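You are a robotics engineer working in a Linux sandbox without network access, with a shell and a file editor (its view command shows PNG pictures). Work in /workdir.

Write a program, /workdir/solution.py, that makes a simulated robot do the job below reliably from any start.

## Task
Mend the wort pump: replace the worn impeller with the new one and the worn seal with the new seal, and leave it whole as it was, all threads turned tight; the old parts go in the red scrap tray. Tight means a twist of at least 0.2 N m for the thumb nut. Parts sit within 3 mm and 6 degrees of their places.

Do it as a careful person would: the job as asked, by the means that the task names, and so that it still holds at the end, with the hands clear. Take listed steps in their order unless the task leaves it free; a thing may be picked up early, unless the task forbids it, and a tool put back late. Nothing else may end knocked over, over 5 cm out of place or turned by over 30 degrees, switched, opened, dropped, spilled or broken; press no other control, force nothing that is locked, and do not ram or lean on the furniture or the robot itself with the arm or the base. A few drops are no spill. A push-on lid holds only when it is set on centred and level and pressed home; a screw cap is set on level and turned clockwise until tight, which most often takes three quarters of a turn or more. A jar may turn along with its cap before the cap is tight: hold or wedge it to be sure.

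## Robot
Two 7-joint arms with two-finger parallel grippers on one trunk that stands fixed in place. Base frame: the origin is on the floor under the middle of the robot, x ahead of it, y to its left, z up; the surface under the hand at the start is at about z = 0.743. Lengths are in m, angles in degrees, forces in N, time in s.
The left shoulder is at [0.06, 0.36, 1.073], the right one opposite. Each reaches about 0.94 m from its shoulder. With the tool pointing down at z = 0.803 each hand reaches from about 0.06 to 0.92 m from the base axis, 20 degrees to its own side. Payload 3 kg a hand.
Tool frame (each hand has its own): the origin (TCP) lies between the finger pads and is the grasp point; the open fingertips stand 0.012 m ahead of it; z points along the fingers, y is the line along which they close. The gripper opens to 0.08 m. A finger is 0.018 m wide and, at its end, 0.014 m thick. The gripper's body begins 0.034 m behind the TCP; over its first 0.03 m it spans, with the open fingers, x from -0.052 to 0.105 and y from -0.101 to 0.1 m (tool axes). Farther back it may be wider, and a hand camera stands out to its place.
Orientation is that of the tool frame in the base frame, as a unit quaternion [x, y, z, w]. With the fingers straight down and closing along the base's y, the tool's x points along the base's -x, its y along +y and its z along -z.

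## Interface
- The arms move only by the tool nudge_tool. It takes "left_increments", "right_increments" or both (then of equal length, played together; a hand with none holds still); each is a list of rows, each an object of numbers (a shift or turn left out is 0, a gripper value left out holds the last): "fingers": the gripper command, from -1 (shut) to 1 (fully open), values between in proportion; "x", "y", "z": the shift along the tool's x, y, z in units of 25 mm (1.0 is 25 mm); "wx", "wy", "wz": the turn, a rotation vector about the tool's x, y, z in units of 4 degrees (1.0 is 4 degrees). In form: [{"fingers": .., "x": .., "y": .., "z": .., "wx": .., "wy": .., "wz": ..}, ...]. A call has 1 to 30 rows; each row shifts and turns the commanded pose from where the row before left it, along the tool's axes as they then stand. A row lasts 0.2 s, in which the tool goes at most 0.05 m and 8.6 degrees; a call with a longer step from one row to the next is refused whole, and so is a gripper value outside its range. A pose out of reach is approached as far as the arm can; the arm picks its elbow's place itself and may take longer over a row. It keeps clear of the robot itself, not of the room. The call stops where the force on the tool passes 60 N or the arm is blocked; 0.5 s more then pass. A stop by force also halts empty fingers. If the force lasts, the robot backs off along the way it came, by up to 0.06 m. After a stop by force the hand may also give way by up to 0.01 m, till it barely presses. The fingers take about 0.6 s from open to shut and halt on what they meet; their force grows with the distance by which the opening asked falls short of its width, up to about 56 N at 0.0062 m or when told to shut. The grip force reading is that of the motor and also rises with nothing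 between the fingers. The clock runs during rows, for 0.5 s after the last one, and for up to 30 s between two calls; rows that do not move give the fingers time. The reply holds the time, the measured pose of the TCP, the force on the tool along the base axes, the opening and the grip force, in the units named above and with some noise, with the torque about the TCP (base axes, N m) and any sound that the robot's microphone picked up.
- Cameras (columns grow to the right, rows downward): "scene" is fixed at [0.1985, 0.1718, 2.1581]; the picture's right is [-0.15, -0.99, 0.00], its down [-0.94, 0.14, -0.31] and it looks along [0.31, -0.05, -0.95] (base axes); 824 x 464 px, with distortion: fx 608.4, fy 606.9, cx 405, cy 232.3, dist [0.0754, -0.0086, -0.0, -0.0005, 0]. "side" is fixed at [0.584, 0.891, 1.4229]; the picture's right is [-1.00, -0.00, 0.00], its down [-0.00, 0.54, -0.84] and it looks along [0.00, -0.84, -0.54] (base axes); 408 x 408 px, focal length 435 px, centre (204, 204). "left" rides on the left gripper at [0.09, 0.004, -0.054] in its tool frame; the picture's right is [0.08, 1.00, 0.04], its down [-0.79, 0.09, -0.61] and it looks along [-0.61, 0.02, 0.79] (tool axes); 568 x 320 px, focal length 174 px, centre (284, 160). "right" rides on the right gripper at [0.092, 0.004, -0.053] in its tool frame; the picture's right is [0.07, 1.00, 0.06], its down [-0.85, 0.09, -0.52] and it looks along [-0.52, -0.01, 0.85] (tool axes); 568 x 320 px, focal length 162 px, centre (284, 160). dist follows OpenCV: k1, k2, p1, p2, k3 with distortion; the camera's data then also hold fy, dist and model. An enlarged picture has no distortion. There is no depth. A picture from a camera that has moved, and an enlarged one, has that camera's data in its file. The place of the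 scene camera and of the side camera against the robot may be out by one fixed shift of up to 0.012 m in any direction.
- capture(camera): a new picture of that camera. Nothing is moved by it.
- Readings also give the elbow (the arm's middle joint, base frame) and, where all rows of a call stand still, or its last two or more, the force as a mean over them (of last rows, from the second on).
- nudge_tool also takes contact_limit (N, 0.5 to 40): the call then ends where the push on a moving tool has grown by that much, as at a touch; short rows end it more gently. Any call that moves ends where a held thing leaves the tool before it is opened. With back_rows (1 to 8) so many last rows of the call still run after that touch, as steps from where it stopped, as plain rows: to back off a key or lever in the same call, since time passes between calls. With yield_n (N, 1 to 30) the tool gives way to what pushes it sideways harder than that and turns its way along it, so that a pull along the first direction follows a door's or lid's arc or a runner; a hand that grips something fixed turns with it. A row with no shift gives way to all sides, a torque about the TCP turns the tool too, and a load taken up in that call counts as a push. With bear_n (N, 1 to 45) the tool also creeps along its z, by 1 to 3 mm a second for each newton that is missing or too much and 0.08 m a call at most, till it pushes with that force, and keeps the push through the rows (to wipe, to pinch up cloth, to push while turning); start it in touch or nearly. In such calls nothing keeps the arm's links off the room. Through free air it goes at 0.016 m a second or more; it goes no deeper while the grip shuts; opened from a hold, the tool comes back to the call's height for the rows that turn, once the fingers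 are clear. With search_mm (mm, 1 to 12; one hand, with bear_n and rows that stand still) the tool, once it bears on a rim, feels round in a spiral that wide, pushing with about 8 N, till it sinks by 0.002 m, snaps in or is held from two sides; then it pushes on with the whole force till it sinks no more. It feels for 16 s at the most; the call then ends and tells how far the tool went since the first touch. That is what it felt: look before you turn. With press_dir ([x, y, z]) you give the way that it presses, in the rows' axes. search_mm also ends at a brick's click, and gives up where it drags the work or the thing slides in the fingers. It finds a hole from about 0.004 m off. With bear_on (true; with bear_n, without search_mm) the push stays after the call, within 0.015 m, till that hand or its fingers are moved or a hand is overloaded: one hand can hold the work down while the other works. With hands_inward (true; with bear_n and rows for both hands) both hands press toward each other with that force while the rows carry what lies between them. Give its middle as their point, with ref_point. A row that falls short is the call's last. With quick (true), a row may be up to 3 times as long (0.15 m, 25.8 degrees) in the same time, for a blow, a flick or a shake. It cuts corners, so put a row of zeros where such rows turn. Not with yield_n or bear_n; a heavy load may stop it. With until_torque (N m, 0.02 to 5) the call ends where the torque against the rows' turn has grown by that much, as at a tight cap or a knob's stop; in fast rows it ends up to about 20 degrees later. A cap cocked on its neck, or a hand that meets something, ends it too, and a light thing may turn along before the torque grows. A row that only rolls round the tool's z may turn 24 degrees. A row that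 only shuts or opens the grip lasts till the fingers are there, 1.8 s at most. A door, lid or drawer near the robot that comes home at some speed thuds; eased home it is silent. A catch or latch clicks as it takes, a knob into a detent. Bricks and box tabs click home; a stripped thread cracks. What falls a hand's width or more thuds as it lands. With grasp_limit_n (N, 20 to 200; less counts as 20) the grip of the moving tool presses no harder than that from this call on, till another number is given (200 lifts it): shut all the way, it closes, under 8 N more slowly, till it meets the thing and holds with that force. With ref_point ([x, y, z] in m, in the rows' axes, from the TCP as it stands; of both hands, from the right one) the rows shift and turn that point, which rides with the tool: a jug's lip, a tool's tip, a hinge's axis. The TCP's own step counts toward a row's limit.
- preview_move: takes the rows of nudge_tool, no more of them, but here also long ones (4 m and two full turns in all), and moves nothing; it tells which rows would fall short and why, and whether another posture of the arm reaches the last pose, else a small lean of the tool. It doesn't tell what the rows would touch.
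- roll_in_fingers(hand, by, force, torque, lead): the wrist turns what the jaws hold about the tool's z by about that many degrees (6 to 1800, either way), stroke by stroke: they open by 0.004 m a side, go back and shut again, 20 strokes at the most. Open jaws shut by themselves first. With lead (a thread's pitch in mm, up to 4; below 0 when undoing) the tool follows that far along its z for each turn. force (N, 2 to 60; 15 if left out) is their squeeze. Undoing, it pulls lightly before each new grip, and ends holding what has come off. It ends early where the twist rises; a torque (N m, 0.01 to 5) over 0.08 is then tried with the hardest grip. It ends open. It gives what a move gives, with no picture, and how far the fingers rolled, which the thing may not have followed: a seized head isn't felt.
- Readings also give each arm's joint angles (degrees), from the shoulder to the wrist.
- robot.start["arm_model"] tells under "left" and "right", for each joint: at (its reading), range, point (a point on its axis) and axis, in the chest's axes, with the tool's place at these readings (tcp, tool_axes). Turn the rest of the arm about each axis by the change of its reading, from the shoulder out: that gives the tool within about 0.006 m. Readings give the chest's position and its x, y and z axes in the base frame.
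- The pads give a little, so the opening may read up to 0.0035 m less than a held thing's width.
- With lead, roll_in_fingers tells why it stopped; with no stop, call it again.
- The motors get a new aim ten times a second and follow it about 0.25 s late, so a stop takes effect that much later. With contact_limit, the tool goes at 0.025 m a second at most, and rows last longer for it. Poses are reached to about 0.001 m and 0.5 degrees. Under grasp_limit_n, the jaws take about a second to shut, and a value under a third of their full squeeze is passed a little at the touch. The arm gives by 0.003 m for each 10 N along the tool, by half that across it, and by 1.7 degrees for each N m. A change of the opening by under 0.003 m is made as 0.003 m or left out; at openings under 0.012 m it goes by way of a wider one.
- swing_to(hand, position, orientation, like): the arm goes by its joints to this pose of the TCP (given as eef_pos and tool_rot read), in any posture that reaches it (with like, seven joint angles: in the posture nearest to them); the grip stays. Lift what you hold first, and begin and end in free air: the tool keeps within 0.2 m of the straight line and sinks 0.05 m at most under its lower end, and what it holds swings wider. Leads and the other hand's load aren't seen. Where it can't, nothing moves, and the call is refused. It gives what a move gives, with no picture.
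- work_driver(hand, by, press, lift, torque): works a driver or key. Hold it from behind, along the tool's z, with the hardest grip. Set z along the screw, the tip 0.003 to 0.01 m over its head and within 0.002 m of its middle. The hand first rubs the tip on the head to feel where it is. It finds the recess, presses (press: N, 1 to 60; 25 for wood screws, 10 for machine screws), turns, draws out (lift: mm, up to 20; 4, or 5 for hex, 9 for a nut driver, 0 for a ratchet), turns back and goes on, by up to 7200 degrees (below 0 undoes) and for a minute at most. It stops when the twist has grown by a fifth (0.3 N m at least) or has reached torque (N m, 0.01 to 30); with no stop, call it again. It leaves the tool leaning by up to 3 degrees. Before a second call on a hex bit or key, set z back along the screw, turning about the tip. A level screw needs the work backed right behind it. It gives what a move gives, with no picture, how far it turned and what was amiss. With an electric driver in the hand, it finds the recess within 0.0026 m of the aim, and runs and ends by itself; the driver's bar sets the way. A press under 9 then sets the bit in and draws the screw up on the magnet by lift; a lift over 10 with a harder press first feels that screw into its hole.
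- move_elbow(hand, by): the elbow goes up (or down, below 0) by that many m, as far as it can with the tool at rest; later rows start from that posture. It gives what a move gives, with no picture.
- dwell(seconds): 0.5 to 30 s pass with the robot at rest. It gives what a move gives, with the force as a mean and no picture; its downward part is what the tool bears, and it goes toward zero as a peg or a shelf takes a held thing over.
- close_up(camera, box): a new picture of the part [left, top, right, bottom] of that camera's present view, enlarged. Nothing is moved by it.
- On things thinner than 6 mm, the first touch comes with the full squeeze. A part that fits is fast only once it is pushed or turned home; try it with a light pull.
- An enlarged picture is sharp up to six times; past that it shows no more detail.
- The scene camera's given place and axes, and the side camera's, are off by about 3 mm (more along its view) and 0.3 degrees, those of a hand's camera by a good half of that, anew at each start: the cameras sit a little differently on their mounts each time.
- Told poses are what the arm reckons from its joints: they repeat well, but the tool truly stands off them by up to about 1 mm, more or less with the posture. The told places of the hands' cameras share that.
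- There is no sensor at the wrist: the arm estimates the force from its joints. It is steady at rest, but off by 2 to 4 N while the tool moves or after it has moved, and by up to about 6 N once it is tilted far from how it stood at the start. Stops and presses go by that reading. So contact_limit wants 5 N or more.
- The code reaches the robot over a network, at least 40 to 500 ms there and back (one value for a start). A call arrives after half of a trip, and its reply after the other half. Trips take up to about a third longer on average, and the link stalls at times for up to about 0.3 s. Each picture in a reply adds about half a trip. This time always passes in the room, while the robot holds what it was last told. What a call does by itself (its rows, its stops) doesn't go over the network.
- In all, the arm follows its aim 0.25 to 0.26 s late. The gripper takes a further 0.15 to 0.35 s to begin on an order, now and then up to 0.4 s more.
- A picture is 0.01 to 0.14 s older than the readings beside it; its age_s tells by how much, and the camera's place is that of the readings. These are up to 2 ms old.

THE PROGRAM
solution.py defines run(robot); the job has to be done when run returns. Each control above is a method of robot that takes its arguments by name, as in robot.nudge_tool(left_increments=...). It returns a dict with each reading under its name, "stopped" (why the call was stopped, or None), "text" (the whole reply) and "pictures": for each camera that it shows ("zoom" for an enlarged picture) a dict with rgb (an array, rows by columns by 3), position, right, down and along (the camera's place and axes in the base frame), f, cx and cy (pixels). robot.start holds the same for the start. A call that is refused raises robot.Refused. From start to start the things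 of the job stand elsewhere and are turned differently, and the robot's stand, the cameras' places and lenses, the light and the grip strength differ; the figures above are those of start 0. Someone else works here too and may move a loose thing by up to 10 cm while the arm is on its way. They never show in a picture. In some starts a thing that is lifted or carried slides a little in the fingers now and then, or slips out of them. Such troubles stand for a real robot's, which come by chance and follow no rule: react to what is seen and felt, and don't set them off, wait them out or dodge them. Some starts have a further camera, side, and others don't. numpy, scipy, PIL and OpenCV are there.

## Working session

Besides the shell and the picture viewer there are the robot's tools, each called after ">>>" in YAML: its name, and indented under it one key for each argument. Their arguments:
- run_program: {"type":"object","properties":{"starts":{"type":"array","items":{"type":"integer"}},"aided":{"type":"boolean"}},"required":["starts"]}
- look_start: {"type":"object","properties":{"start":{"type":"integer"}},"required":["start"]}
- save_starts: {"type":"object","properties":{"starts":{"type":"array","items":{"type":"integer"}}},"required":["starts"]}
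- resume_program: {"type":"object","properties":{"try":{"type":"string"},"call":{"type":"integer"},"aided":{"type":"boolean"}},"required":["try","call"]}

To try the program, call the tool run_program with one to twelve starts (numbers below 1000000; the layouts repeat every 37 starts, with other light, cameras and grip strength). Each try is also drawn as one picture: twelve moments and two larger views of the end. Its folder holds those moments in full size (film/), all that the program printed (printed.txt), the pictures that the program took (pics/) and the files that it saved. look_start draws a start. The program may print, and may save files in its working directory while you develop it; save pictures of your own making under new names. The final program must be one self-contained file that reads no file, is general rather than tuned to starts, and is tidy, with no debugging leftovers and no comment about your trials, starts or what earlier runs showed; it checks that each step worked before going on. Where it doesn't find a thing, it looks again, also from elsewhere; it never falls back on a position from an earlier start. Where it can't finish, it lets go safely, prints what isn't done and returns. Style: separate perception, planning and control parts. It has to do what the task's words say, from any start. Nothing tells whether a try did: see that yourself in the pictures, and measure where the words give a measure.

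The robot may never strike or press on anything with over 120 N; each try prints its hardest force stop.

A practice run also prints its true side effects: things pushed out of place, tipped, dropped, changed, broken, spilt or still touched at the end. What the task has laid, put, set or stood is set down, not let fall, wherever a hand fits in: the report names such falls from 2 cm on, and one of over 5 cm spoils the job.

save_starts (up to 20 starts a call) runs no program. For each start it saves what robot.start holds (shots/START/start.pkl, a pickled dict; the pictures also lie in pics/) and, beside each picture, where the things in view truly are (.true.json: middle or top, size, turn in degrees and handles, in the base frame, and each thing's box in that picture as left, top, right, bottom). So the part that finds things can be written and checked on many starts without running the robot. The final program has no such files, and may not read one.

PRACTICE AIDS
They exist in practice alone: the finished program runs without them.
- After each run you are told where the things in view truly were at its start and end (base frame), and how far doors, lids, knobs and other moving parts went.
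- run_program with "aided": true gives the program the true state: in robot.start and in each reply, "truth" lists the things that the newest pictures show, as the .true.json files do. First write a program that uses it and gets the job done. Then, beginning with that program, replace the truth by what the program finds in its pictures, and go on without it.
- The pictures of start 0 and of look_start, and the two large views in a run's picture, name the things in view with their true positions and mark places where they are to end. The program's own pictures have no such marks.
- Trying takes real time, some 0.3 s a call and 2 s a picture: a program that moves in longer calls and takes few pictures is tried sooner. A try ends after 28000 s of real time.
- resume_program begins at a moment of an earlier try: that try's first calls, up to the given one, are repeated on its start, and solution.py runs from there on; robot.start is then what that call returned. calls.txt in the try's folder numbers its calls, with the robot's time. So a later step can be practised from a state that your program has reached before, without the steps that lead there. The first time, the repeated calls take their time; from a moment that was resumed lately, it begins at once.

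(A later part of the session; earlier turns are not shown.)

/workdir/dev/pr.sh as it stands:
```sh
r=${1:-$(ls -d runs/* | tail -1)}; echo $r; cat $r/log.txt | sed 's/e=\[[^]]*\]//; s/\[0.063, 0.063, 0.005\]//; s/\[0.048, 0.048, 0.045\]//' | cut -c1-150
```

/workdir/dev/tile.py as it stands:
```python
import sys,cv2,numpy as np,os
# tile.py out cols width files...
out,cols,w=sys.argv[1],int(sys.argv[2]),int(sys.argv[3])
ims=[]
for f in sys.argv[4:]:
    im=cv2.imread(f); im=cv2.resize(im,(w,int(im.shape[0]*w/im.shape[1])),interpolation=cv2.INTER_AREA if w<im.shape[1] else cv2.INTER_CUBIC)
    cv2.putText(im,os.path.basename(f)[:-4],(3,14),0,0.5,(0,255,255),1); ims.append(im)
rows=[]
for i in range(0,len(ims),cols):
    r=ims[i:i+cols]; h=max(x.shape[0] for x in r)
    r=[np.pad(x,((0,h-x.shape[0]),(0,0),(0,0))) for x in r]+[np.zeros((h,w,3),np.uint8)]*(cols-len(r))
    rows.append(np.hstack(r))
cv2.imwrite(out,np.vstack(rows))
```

>>> run_program:
  starts: [0]
  aided: true

```text
start 0: the program ran to its end; ended at 76 s after 89 calls; force stops 0; side effects: none; picture: runs/014_start0/film.png
truly, at the start (base frame, m): new impeller middle [0.571, 0.304, 0.766], turned 157.0 degrees; new seal middle [0.792, 0.355, 0.761], turned -165.0 degrees; pump cover middle [0.68, 0.163, 0.924], turned -89.0 degrees; thumb nut middle [0.729, 0.147, 0.92], turned 138.0 degrees; thumb nut middle [0.679, 0.223, 0.92], turned -109.0 degrees; thumb nut middle [0.632, 0.145, 0.92], turned 109.0 degrees; worn seal middle [0.68, 0.169, 0.887], turned -89.0 degrees; scrap tray top [0.69, -0.105, 0.748], turned -106.0 degrees
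truly, at the end (base frame, m): new impeller middle [0.571, 0.304, 0.766], turned 157.0 degrees; new seal middle [0.794, 0.356, 0.761], turned -168.0 degrees; pump cover middle [0.68, 0.163, 0.924], turned -89.0 degrees; thumb nut middle [0.729, 0.147, 0.92], turned 138.0 degrees; thumb nut middle [0.679, 0.223, 0.92], turned -109.0 degrees; thumb nut middle [0.632, 0.145, 0.92], turned 109.0 degrees; worn seal middle [0.68, 0.169, 0.887], turned -89.0 degrees; scrap tray top [0.69, -0.105, 0.748], turned -106.0 degrees; seal rest middle [0.791, 0.354, 0.751], turned -69.0 degrees; spares box middle [1.028, 0.495, 0.778], turned -128.0 degrees
```

```bash
cd /workdir; r=$(ls -d runs/* | tail -1); sh dev/pr.sh | sed 's/F=.*w=/w=/; s/stop=None//';  python3 dev/tile.py view/a.png 4 420 $r/pics/*zoom.png
```

```text
runs/014_start0
[grip 0.003 0.06 0] t=8.2 p=[0.7913 0.3551 0.7644]  w=0.06 g=1.0 
[   wait] t=9.2 p=[0.7913 0.3551 0.7644]  w=0.06 g=1.2 
[   wait] t=10.0 p=[0.7913 0.3551 0.7644]  w=0.06 g=1.3 
[   wait] t=10.8 p=[0.7913 0.3551 0.7644]  w=0.06 g=1.0 
[up] t=11.8 p=[0.7926 0.3551 0.7785]  w=0.06 g=0.8 
      new seal [0.793, 0.355, 0.773]  -165.0 0 [0.77, 0.775]
[   wait] t=12.6 p=[0.7927 0.3551 0.7786]  w=0.06 g=0.4 
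      new seal [0.793, 0.355, 0.765]  -165.0 0 [0.762, 0.768]
[   wait] t=13.3 p=[0.7926 0.3551 0.7786]  w=0.06 g=0.0 
      new seal [0.792, 0.355, 0.761]  -166.0 0 [0.759, 0.764]
[   wait] t=14.2 p=[0.7927 0.3551 0.7786]  w=0.06 g=0.1 
      new seal [0.792, 0.355, 0.761]  -166.0 0 [0.759, 0.764]
      new seal [0.792, 0.355, 0.761]  -166.0 0 [0.759, 0.764]
[grip 0.003 0.057 0] t=20.6 p=[0.7916 0.3547 0.7639]  w=0.057 g=0.0 
[   wait] t=21.6 p=[0.7916 0.3547 0.7639]  w=0.0574 g=1.8 
[   wait] t=22.4 p=[0.7916 0.3547 0.7638]  w=0.0574 g=2.0 
[   wait] t=23.2 p=[0.7916 0.3547 0.7639]  w=0.0574 g=0.9 
[up] t=24.2 p=[0.7921 0.3547 0.7792]  w=0.0574 g=1.0 
      new seal [0.793, 0.355, 0.774]  -167.0 0 [0.772, 0.777]
[   wait] t=25.0 p=[0.7921 0.3548 0.7791]  w=0.0574 g=1.4 
      new seal [0.793, 0.355, 0.772]  -167.0 0 [0.77, 0.775]
[   wait] t=25.8 p=[0.7921 0.3548 0.7791]  w=0.0574 g=1.6 
      new seal [0.793, 0.355, 0.771]  -167.0 0 [0.768, 0.774]
[   wait] t=26.6 p=[0.7921 0.3548 0.7791]  w=0.057 g=0.1 
      new seal [0.793, 0.355, 0.761]  -168.0 0 [0.759, 0.764]
      new seal [0.793, 0.355, 0.761]  -168.0 0 [0.759, 0.764]
[grip 0.003 0.048 0] t=32.9 p=[0.793  0.355  0.7636]  w=0.0483 g=0.7 
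[   wait] t=33.9 p=[0.7931 0.355  0.7636]  w=0.0483 g=0.0 
[   wait] t=34.7 p=[0.793  0.355  0.7636]  w=0.0483 g=0.1 
[   wait] t=35.5 p=[0.793  0.355  0.7636]  w=0.0479 g=0.1 
[up] t=36.5 p=[0.7929 0.355  0.7786]  w=0.0483 g=0.5 
      new seal [0.793, 0.355, 0.77]  -168.0 0 [0.767, 0.773]
[   wait] t=37.2 p=[0.7931 0.355  0.7788]  w=0.0479 g=0.1 
      new seal [0.793, 0.355, 0.761]  -168.0 0 [0.759, 0.764]
[   wait] t=38.0 p=[0.7931 0.355  0.7788]  w=0.0479 g=0.0 
      new seal [0.793, 0.355, 0.761]  -168.0 0 [0.759, 0.764]
[   wait] t=38.8 p=[0.7931 0.355  0.7788]  w=0.0479 g=0.1 
      new seal [0.793, 0.355, 0.761]  -168.0 0 [0.759, 0.764]
      new seal [0.793, 0.355, 0.761]  -168.0 0 [0.759, 0.764]
[grip 0.0105 0 0] t=46.0 p=[0.7931 0.3542 0.7714]  w=0.0274 g=56.0 
[up] t=47.4 p=[0.7933 0.3553 0.786 ]  w=0.0274 g=56.4 
      new seal [0.794, 0.356, 0.776]  -170.0 0 [0.773, 0.779]
[   wait] t=48.2 p=[0.7932 0.3554 0.7859]  w=0.0274 g=56.3 
      new seal [0.794, 0.356, 0.776]  -170.0 0 [0.773, 0.779]
[   wait] t=49.0 p=[0.7932 0.3554 0.7859]  w=0.0274 g=56.2 
      new seal [0.794, 0.356, 0.776]  -170.0 0 [0.773, 0.779]
[   wait] t=49.8 p=[0.7932 0.3554 0.7859]  w=0.0274 g=56.1 
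      new seal [0.794, 0.356, 0.776]  -170.0 0 [0.773, 0.779]
[moved] t=53.3 p=[0.7933 0.3558 0.8318]  w=0.0274 g=56.1 
      new seal [0.794, 0.356, 0.822]  -169.0 0 [0.819, 0.825]
      new seal [0.794, 0.356, 0.761]  -170.0 0 [0.759, 0.764]
[grip 0.0105 0 0.029] t=63.0 p=[0.7837 0.3832 0.7714]  w=0.0042 g=56.1 
[up] t=64.2 p=[0.7837 0.3826 0.787 ]  w=0.0042 g=56.0 
      new seal [0.794, 0.356, 0.776]  -169.0 1 [0.773, 0.78]
[   wait] t=65.0 p=[0.7838 0.3822 0.7875]  w=0.0042 g=55.8 
      new seal [0.794, 0.356, 0.777]  -169.0 1 [0.774, 0.78]
[   wait] t=65.8 p=[0.7838 0.3822 0.7875]  w=0.0042 g=56.0 
      new seal [0.794, 0.356, 0.777]  -169.0 1 [0.774, 0.78]
[   wait] t=66.6 p=[0.7838 0.3822 0.7875]  w=0.0042 g=55.9 
      new seal [0.794, 0.356, 0.777]  -169.0 1 [0.774, 0.78]
[moved] t=70.6 p=[0.7833 0.3831 0.8313]  w=0.0042 g=55.4 
      new seal [0.793, 0.357, 0.821]  -169.0 0 [0.818, 0.824]
      new seal [0.794, 0.356, 0.761]  -168.0 0 [0.759, 0.764]
real 54.817819595336914
```

View /workdir/view/a.png

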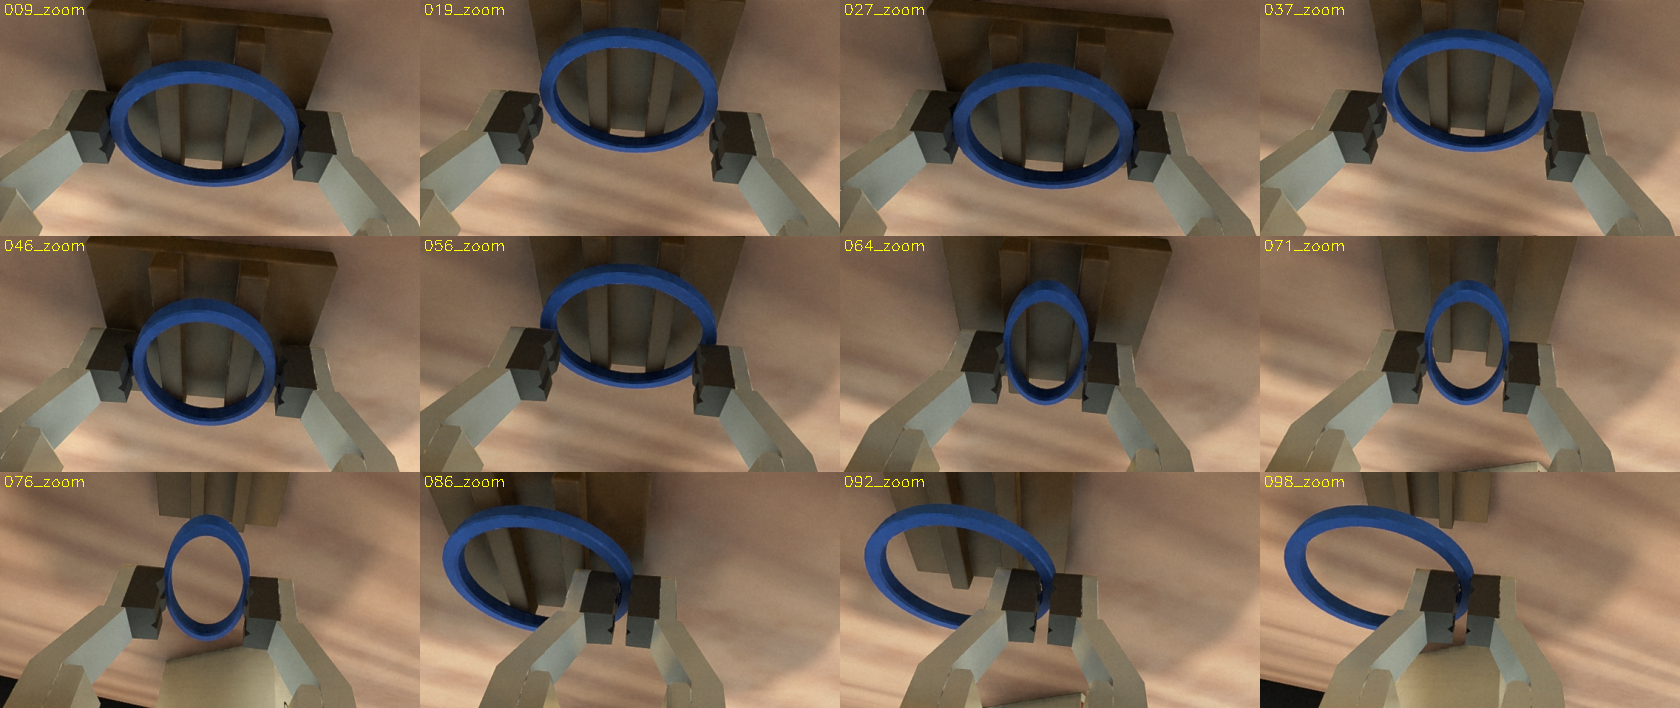

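```bash
cd /workdir && ls && ls dev runs && cat dev/base.py && cat dev/e9.py
```

```text
dev
pics
runs
shots
solution.py
start0
view
dev:
base.py
e1.py
e2.py
e3.py
e4.py
e5.py
e6.py
e7.py
e8.py
e9.py
mont.py
pr.sh
summ.py
tile.py

runs:
003_start0
004_start0
005_start0
006_start0
007_start0
008_start0
009_start0
010_start0
011_start0
011_start1
011_start11
011_start2
011_start3
011_start9
012_start0
013_start0
014_start0
import numpy as np, cv2, pickle, time
from scipy.spatial.transform import Rotation as Rot
DOWN=np.diag([-1.,1.,-1.])
def rz(d): return Rot.from_euler('z',d,degrees=True).as_matrix()
def ry(d): return Rot.from_euler('y',d,degrees=True).as_matrix()
def rx(d): return Rot.from_euler('x',d,degrees=True).as_matrix()
def down(yaw): return rz(yaw)@DOWN
def proj(p,X):
    X=np.atleast_2d(X)-p['position']
    z=X@p['along']; x=X@p['right']/z; y=X@p['down']/z
    if 'dist' in p:
        k1,k2,p1,p2,k3=p['dist']; r2=x*x+y*y; k=1+k1*r2+k2*r2**2+k3*r2**3
        x,y=x*k+2*p1*x*y+p2*(r2+2*x*x),y*k+p1*(r2+2*y*y)+2*p2*x*y
    return np.c_[p['f']*x+p['cx'],p.get('fy',p['f'])*y+p['cy']]
class Bot:
    def __init__(s,robot):
        s.r=robot; s.last=robot.start; s.T={}; s.note(robot.start); s.n=0
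    def note(s,rep):
        if 'left_eef_pos' in rep: s.last=rep
        tr=rep.get('truth')
        if tr:
            if isinstance(tr,dict): tr=tr.get('things',[])
            new={}
            for t in tr: new.setdefault(t['name'],[]).append(t)
            s.T.update(new)
        return rep
    def pose(s,h): return np.array(s.last[h+'_eef_pos']),Rot.from_quat(s.last[h+'_tool_rot']).as_matrix()
    def st(s,h,tag=''):
        l=s.last; p,R=s.pose(h)
        e=Rot.from_matrix(R@DOWN).as_euler('xyz',degrees=True)
        print(f"[{tag}] t={l['clock']} p={p} e={e.round(2)} F={l[h+'_ft_force']} T={l[h+'_torque']} w={l[h+'_width']} g={l[h+'_gripper_force']} stop={l['stopped']}")
    def rows(s,h,rows,**k):
        return s.note(s.r.nudge_tool(**{h+'_increments':rows},**k))
    def move(s,h,P=None,R=None,step=0.04,turn=8,hold=0,fingers=None,**k):
        p0,R0=s.pose(h)
        P=p0 if P is None else np.array(P,float); R=R0 if R is None else R
        rv=Rot.from_matrix(R0.T@R).as_rotvec(degrees=True)
        n=max(1,int(np.ceil(max(np.linalg.norm(P-p0)/step,np.linalg.norm(rv)/turn))))
        rows=[];Rc=R0;dR=Rot.from_rotvec(rv/n,degrees=True).as_matrix()
        for i in range(n):
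            d=Rc.T@(P-p0)/n/0.025; w=rv/n/4
            rows.append(dict(x=float(d[0]),y=float(d[1]),z=float(d[2]),wx=float(w[0]),wy=float(w[1]),wz=float(w[2]))); Rc=Rc@dR
        if fingers is not None: rows[0]['fingers']=fingers
        rows+=[{'x':0.}]*hold
        for i in range(0,len(rows),30):
            rep=s.rows(h,rows[i:i+30],**k)
            if rep['stopped']: print('STOP',rep['stopped']); break
        return rep
    def grip(s,h,w,**k):
        return s.rows(h,[{'fingers':float(np.clip(w/0.04-1,-1,1))}],**k)
    def cap(s,c): return s.note(s.r.capture(camera=c))['pictures'][c]
    def zoom(s,c,box): return s.note(s.r.close_up(camera=c,box=[int(round(b)) for b in box]))['pictures']['zoom']
    def zoom_at(s,c,pic,X,r):
        u=proj(pic,X)[0]; h=r*pic['f']/((np.array(X)-pic['position'])@pic['along'])
        H,W=pic['rgb'].shape[:2]
        return s.zoom(c,[max(0,u[0]-h),max(0,u[1]-h),min(W,u[0]+h),min(H,u[1]+h)])
def short(rep):
    return [l for l in rep['text'].split('\n') if not l.startswith(('right_','chest','left_','clock','left joints','right joints'))]
def fw(w): return float(np.clip(w/0.04-1,-1,1))
def tr(b,name):
    for t in b.T[name]: print('     ',name,t['centre'],t['size'],t['yaw'],t['tilt'],t['foot_top_z'])
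np.set_printoptions(suppress=True,precision=4)
_log=open('log.txt','w')
def print(*a):
    _log.write(' '.join(str(x) for x in a)+'\n'); _log.flush()
def run(robot):
    b=Bot(robot); t0=time.time()
    H='left'
    s=b.T['new seal'][0]; c=np.array(s['centre']); D=s['size'][0]
    b.move(H,c+[0,0,0.25],down(0)); b.cap(H)
    rest=b.T['seal rest'][0]
    yaw=(rest['yaw'])%180-90
    R=down(yaw)
    b.move(H,c+[0,0,0.25],R,fingers=1)
    def hz(): p=b.cap(H); b.zoom_at(H,p,b.pose(H)[0]-[0,0,0.01],0.04)
    for k,(dz,w,off) in enumerate(((0.003,D-0.003,0),(0.003,D-0.006,0),(0.003,D-0.015,0),(0.0105,0,0),(0.0105,0,D/2-0.0025))):
        c=np.array(b.T['new seal'][0]['centre'])+R[:,1]*off
        b.move(H,c+[0,0,0.03],R,fingers=1 if not off else fw(0.02))
        b.move(H,c+[0,0,dz],R,step=0.005)
        b.grip(H,w); b.st(H,f'grip {dz} {w} {off}'); hz()
        if k<3:
          for i in range(3): b.rows(H,[{'x':0}]); b.st(H,'   wait')
        b.move(H,c+[0,0,dz+0.015],R,step=0.008); b.st(H,'up'); tr(b,'new seal')
        for i in range(3): b.rows(H,[{'x':0}]); b.st(H,'   wait'); tr(b,'new seal')
        hz()
        if k>=3 and b.T['new seal'][0]['centre'][2]>c[2]+0.01:
            b.move(H,c+[0,0,0.07],R); b.move(H,c+[-0.1,0.05,0.07],R); b.move(H,c+[0,0,0.07],R);  b.st(H,'moved'); tr(b,'new seal')
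            hz()
        if b.T['new seal'][0]['centre'][2]>c[2]+0.003:
            b.move(H,c+[0,0,dz+.001],R,step=0.005)
        b.grip(H,0.08 if not off else 0.02); b.move(H,c+[0,0,0.04],R); tr(b,'new seal')
    print('real',time.time()-t0)
```

```bash
cd /workdir && cat dev/tile.py dev/pr.sh dev/summ.py && python dev/summ.py
```

```text
import sys,cv2,numpy as np,os
# tile.py out cols width files...
out,cols,w=sys.argv[1],int(sys.argv[2]),int(sys.argv[3])
ims=[]
for f in sys.argv[4:]:
    im=cv2.imread(f); im=cv2.resize(im,(w,int(im.shape[0]*w/im.shape[1])),interpolation=cv2.INTER_AREA if w<im.shape[1] else cv2.INTER_CUBIC)
    cv2.putText(im,os.path.basename(f)[:-4],(3,14),0,0.5,(0,255,255),1); ims.append(im)
rows=[]
for i in range(0,len(ims),cols):
    r=ims[i:i+cols]; h=max(x.shape[0] for x in r)
    r=[np.pad(x,((0,h-x.shape[0]),(0,0),(0,0))) for x in r]+[np.zeros((h,w,3),np.uint8)]*(cols-len(r))
    rows.append(np.hstack(r))
cv2.imwrite(out,np.vstack(rows))
r=${1:-$(ls -d runs/* | tail -1)}; echo $r; cat $r/log.txt | sed 's/e=\[[^]]*\]//; s/\[0.063, 0.063, 0.005\]//; s/\[0.048, 0.048, 0.045\]//' | cut -c1-150
import pickle,json,numpy as np,glob
names=set()
for s in range(37):
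    d=pickle.load(open(f'shots/{s}/start.pkl','rb'))
    T={}
    for f in glob.glob(f'shots/{s}/pics/*.true.json'):
        for x in json.load(open(f))['things']:
            T[x['name']]=x; names.add(x['name'])
    g=lambda n:(T[n].get('centre',T[n].get('top'))[:2],T[n]['yaw']) if n in T else None
    print(s,len(d['pictures']),'cov',g('pump cover'),T['pump cover']['size'][0],'imp',g('new impeller'),T['new impeller']['tilt'],T['new impeller']['foot_top_z'][0],'seal',g('new seal'),'tray',g('scrap tray'))
print(names)
0 4 cov ([0.68, 0.163], -89.0) 0.14 imp ([0.571, 0.304], 157.0) 0 0.743 seal ([0.792, 0.355], -165.0) tray ([0.69, -0.105], -106.0)
1 4 cov ([0.638, 0.159], -92.0) 0.124 imp ([0.561, 0.274], -103.0) 0 0.738 seal ([0.65, 0.441], 137.0) tray ([0.618, -0.066], -91.0)
2 4 cov ([0.673, 0.241], -84.0) 0.124 imp ([0.586, 0.45], -157.0) 0 0.739 seal ([0.72, 0.415], -4.0) tray ([0.787, -0.171], -66.0)
3 4 cov ([0.619, 0.258], -87.0) 0.137 imp ([0.599, 0.396], 146.0) 0 0.733 seal ([0.711, 0.476], -1.0) tray ([0.665, -0.026], -98.0)
4 4 cov ([0.767, -0.008], -100.0) 0.13 imp ([0.696, 0.104], -17.0) 0 0.732 seal ([0.833, 0.164], 18.0) tray ([0.638, -0.239], -108.0)
5 4 cov ([0.738, 0.169], -81.0) 0.128 imp ([0.617, 0.228], -118.0) 0 0.743 seal ([0.778, 0.384], 174.0) tray ([0.738, -0.207], -70.0)
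6 4 cov ([0.692, 0.23], -84.0) 0.133 imp ([0.558, 0.401], 172.0) 0 0.744 seal ([0.776, 0.47], 144.0) tray ([0.723, -0.129], -98.0)
7 4 cov ([0.672, 0.318], -75.0) 0.138 imp ([0.692, 0.468], -141.0) 0 0.746 seal ([0.807, 0.518], -174.0) tray ([0.661, 0.004], -27.0)
8 4 cov ([0.7, 0.257], -77.0) 0.126 imp ([0.73, 0.115], 72.0) 0 0.736 seal ([0.702, 0.464], 45.0) tray ([0.814, -0.061], -74.0)
9 4 cov ([0.717, 0.198], -81.0) 0.129 imp ([0.586, 0.344], 58.0) 0 0.744 seal ([0.657, 0.455], -16.0) tray ([0.699, -0.106], -86.0)
10 4 cov ([0.677, 0.252], -79.0) 0.123 imp ([0.592, 0.402], 68.0) 0 0.744 seal ([0.744, 0.394], 40.0) tray ([0.634, -0.067], -96.0)
11 4 cov ([0.663, 0.264], -80.0) 0.136 imp ([0.483, 0.27], -92.0) 0 0.749 seal ([0.709, 0.482], -13.0) tray ([0.715, -0.053], -113.0)
12 4 cov ([0.673, 0.011], -95.0) 0.124 imp ([0.597, 0.234], 130.0) 0 0.748 seal ([0.74, 0.234], 167.0) tray ([0.657, -0.369], -47.0)
13 4 cov ([0.624, 0.06], -89.0) 0.139 imp ([0.446, 0.072], 152.0) 0 0.733 seal ([0.813, 0.231], 0.0) tray ([0.625, -0.291], -95.0)
14 4 cov ([0.697, -0.056], -102.0) 0.135 imp ([0.707, 0.132], 2.0) 0 0.742 seal ([0.818, 0.147], 149.0) tray ([0.568, -0.418], -67.0)
15 4 cov ([0.695, 0.049], -81.0) 0.13 imp ([0.694, 0.203], 97.0) 0 0.746 seal ([0.577, 0.263], -165.0) tray ([0.8, -0.276], -77.0)
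16 4 cov ([0.645, 0.102], -89.0) 0.129 imp ([0.804, 0.21], -10.0) 0 0.744 seal ([0.627, 0.266], 21.0) tray ([0.582, -0.235], -85.0)
17 4 cov ([0.738, 0.033], -104.0) 0.139 imp ([0.792, 0.317], -72.0) 0 0.734 seal ([0.853, 0.185], 152.0) tray ([0.655, -0.344], -91.0)
18 4 cov ([0.638, 0.206], -84.0) 0.123 imp ([0.473, 0.46], 36.0) 0 0.741 seal ([0.675, 0.437], 55.0) tray ([0.609, -0.077], -82.0)
19 4 cov ([0.711, 0.116], -80.0) 0.124 imp ([0.794, 0.213], -162.0) 0 0.75 seal ([0.744, 0.339], 159.0) tray ([0.671, -0.216], -87.0)
20 4 cov ([0.659, 0.159], -90.0) 0.125 imp ([0.471, 0.184], 102.0) 0 0.74 seal ([0.725, 0.382], 27.0) tray ([0.711, -0.147], -130.0)
21 4 cov ([0.676, 0.183], -87.0) 0.125 imp ([0.903, 0.298], 14.0) 0 0.735 seal ([0.651, 0.441], 41.0) tray ([0.659, -0.255], -63.0)
22 4 cov ([0.674, 0.087], -87.0) 0.125 imp ([0.619, 0.296], 115.0) 0 0.737 seal ([0.714, 0.215], 1.0) tray ([0.59, -0.181], -56.0)
23 4 cov ([0.72, 0.054], -92.0) 0.123 imp ([0.706, 0.177], 100.0) 0 0.75 seal ([0.694, 0.303], -31.0) tray ([0.699, -0.213], -82.0)
24 4 cov ([0.76, 0.063], -77.0) 0.124 imp ([0.662, 0.222], 10.0) 0 0.749 seal ([0.849, 0.28], 179.0) tray ([0.719, -0.18], -60.0)
25 4 cov ([0.714, 0.26], -82.0) 0.142 imp ([0.87, 0.382], 23.0) 0 0.75 seal ([0.805, 0.486], -13.0) tray ([0.703, -0.149], -68.0)
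26 4 cov ([0.633, 0.108], -89.0) 0.133 imp ([0.509, 0.178], -89.0) 0 0.733 seal ([0.75, 0.316], 2.0) tray ([0.661, -0.274], -68.0)
27 4 cov ([0.684, 0.067], -79.0) 0.136 imp ([0.858, -0.042], 128.0) 0 0.737 seal ([0.666, 0.319], 26.0) tray ([0.782, -0.257], -28.0)
28 4 cov ([0.699, 0.113], -100.0) 0.131 imp ([0.717, 0.428], 172.0) 0 0.745 seal ([0.678, 0.295], -23.0) tray ([0.603, -0.133], -148.0)
29 4 cov ([0.696, 0.195], -88.0) 0.128 imp ([0.559, 0.17], -44.0) 0 0.73 seal ([0.675, 0.328], 150.0) tray ([0.747, -0.164], -139.0)
30 4 cov ([0.679, 0.337], -80.0) 0.124 imp ([0.796, 0.492], -165.0) 0 0.745 seal ([0.655, 0.624], -3.0) tray ([0.782, -0.033], -95.0)
31 4 cov ([0.665, 0.146], -79.0) 0.133 imp ([0.924, 0.325], -160.0) 0 0.731 seal ([0.626, 0.314], 28.0) tray ([0.649, -0.157], -107.0)
32 4 cov ([0.677, 0.206], -85.0) 0.137 imp ([0.723, 0.05], 66.0) 0 0.742 seal ([0.784, 0.312], -51.0) tray ([0.739, -0.14], -79.0)
33 4 cov ([0.692, 0.076], -78.0) 0.136 imp ([0.589, 0.115], -103.0) 0 0.736 seal ([0.617, 0.283], -157.0) tray ([0.712, -0.213], -29.0)
34 4 cov ([0.709, 0.255], -76.0) 0.129 imp ([0.811, 0.353], -27.0) 0 0.746 seal ([0.666, 0.497], -161.0) tray ([0.747, -0.138], -37.0)
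35 4 cov ([0.693, 0.252], -77.0) 0.142 imp ([0.639, 0.376], -79.0) 0 0.732 seal ([0.616, 0.493], -143.0) tray ([0.73, -0.018], -76.0)
36 4 cov ([0.691, 0.013], -100.0) 0.131 imp ([0.577, 0.106], -85.0) 0 0.74 seal ([0.832, 0.177], -22.0) tray ([0.559, -0.249], -114.0)
{'thumb nut', 'red scrap tray', 'worn seal', 'scrap tray', 'worn impeller', 'seal rest', 'new seal', 'new impeller', 'pump cover'}
```

View /workdir/start0/pics/000_side.png

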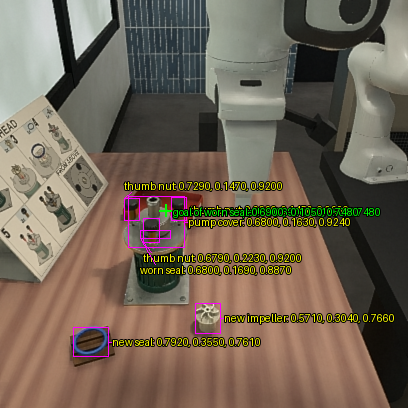

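```bash
cd /workdir && ls runs/006_start0 runs/006_start0/pics runs/010_start0/pics runs/013_start0/pics; cat dev/e4.py; cat dev/e7.py; tail -30 runs/010_start0/calls.txt
```

```text
runs/006_start0:
calls.txt
film
film.png
pics
printed.txt
solution.py

runs/006_start0/pics:
173_side.json
173_side.png
174_scene.json
174_scene.png
178_zoom.json
178_zoom.png
181_zoom.json
181_zoom.png
183_left.json
183_left.png
184_zoom.json
184_zoom.png
188_zoom.json
188_zoom.png
194_zoom.json
194_zoom.png
195_zoom.json
195_zoom.png
196_zoom.json
196_zoom.png
199_zoom.json
199_zoom.png
201_zoom.json
201_zoom.png
203_zoom.json
203_zoom.png
205_side.json
205_side.png
208_left.json
208_left.png
209_zoom.json
209_zoom.png
211_left.json
211_left.png
212_zoom.json
212_zoom.png
214_left.json
214_left.png
215_zoom.json
215_zoom.png

runs/010_start0/pics:
219_zoom.json
219_zoom.png
220_side.json
220_side.png
221_scene.json
221_scene.png
226_left.json
226_left.png
227_zoom.json
227_zoom.png
234_left.json
234_left.png
235_zoom.json
235_zoom.png
254_left.json
254_left.png
255_zoom.json
255_zoom.png
256_zoom.json
256_zoom.png

runs/013_start0/pics:
000_left.json
000_left.png
000_right.json
000_right.png
000_scene.json
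000_scene.png
000_side.json
000_side.png
002_left.json
002_left.png
012_left.json
012_left.png
013_zoom.json
013_zoom.png
024_left.json
024_left.png
025_zoom.json
025_zoom.png
036_left.json
036_left.png
037_zoom.json
037_zoom.png
048_left.json
048_left.png
049_zoom.json
049_zoom.png
060_left.json
060_left.png
061_zoom.json
061_zoom.png
072_left.json
072_left.png
073_zoom.json
073_zoom.png
084_left.json
084_left.png
085_zoom.json
085_zoom.png
def run(robot):
    b=Bot(robot); t0=time.time()
    H='left'
    side=b.cap('side'); scene=b.cap('scene')
    c=np.array([0.680,0.1692,0.959])
    b.move(H,c+[0,0,0.08],down(0),fingers=fw(0.04))
    b.move(H,c+[0,0,0.03],down(-90)); 
    b.move(H,c+[0,0,-0.016],down(-90),step=0.005,contact_limit=8); b.st(H)
    b.zoom_at('side',side,c-[0,0,0.04],0.08)
    b.rows(H,[{'fingers':-1}],grasp_limit_n=200); b.st(H,'grip')
    b.move(H,c+[0,0,0.03],None,step=0.004,contact_limit=30); b.st(H,'lift')
    b.zoom_at('side',side,c-[0,0,0.03],0.09); tr(b,'pump cover')
    b.move(H,c+[0,0,0.1],down(0))
    p=b.cap(H); b.zoom_at(H,p,b.pose(H)[0]-[0,0,0.04],0.08)
    b.move(H,[0.58,0.56,1.06],down(0))
    # show the underside to the side camera
    b.move(H,[0.58,0.56,1.06],rx(100)@down(0)); b.st(H)
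    b.zoom_at('side',side,b.pose(H)[0]+[0,0.03,0],0.09); tr(b,'pump cover')
    b.move(H,[0.58,0.56,1.06],down(0))
    b.move(H,[0.58,0.56,0.82],down(0))
    b.move(H,[0.58,0.56,0.78],down(0),step=0.002,contact_limit=8); b.st(H,'down')
    b.grip(H,0.05); b.move(H,[0.58,0.56,1.1],down(0))
    b.zoom_at('side',side,c-[0,0,0.07],0.08);b.zoom_at('side',side,c-[0,0,0.07],0.04); b.zoom_at('scene',scene,c-[0,0,0.07],0.08)
    for n in ('pump cover','worn seal','worn impeller'): tr(b,n)
    # finger profile
    b.move(H,[0.58,0.56,1.15],rx(-35)@down(90),fingers=fw(0.03)); b.st(H)
    b.zoom_at('side',side,b.pose(H)[0]+[0,0,0.01],0.05)
    b.move(H,[0.58,0.56,1.15],rx(40)@down(90)); b.st(H)
    b.zoom_at('side',side,b.pose(H)[0]+[0,0,0.01],0.05)
    b.move(H,[0.58,0.56,1.15],rx(40)@down(45)); b.st(H)
    b.zoom_at('side',side,b.pose(H)[0]+[0,0,0.0],0.035)
    b.move(H,[0.58,0.56,1.15],rx(40)@down(0)); b.st(H)
    b.cap('side')
    b.move(H,[0.58,0.56,1.15],down(0),fingers=1)
    for dx in (0,0.045,0.09):
        b.move(H,c+[dx,0,0.0],down(0)); p=b.cap(H); b.zoom_at(H,p,c-[0,0,0.07],0.075)
def run(robot):
    b=Bot(robot); t0=time.time()
    H='left'
    side=b.cap('side')
    c=np.array([0.680,0.1692,0.0])
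    def hz(r=0.05,dz=0.01):
        p=b.cap(H); b.zoom_at(H,p,b.pose(H)[0]-[0,0,dz],r)
    R=down(-90)
    b.note(robot.dwell(seconds=5)); b.cap(H); tr(b,'worn seal')
    b.grip(H,0.05)
    for i in range(8):
        b.rows(H,[{'z':0.06}]*2+[{'x':0}]*2,contact_limit=15); b.st(H,'push'); tr(b,'worn seal')
        if b.last['stopped']: break
    b.zoom_at('side',side,c+[0,0,0.90],0.06); 
    b.move(H,c+[0,0,0.94],R,fingers=fw(0.074)); tr(b,'worn seal')
    z=b.T['worn seal'][0]['centre'][2]
    b.move(H,c+[0,0,z+0.005],R,step=0.002,contact_limit=8); b.st(H,'at seal')
    b.rows(H,[{'fingers':-1}],grasp_limit_n=40); b.st(H,'grip')
    for i in range(14):
        b.rows(H,[{'z':-0.06}]*2+[{'x':0}]*2); b.st(H,'pull'); tr(b,'worn seal')
        if b.last['stopped']: break
    hz()
186 360.5 s nudge_tool
187 360.6 s capture
188 360.7 s close_up
189 362.3 s nudge_tool
190 363.9 s nudge_tool
191 365.5 s nudge_tool
192 367.1 s nudge_tool
193 370.9 s nudge_tool
194 370.9 s capture
195 371.0 s close_up
196 373.3 s nudge_tool
197 374.8 s nudge_tool
198 378.3 s nudge_tool
199 380.7 s nudge_tool
200 381.9 s nudge_tool
201 383.0 s nudge_tool
202 385.7 s nudge_tool
203 392.1 s nudge_tool
204 393.5 s nudge_tool
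205 394.9 s nudge_tool
206 396.3 s nudge_tool
207 397.7 s nudge_tool
208 399.1 s nudge_tool
209 400.4 s nudge_tool
210 402.3 s nudge_tool
211 404.4 s nudge_tool
212 405.5 s nudge_tool
213 405.6 s capture
214 405.7 s close_up
215 405.8 s close_up
```

```bash
cd /workdir && python dev/tile.py view/a.png 3 500 runs/006_start0/pics/{178,181,188,194,195,196,209,212,215}_zoom.png
```

```text
(no output)
```

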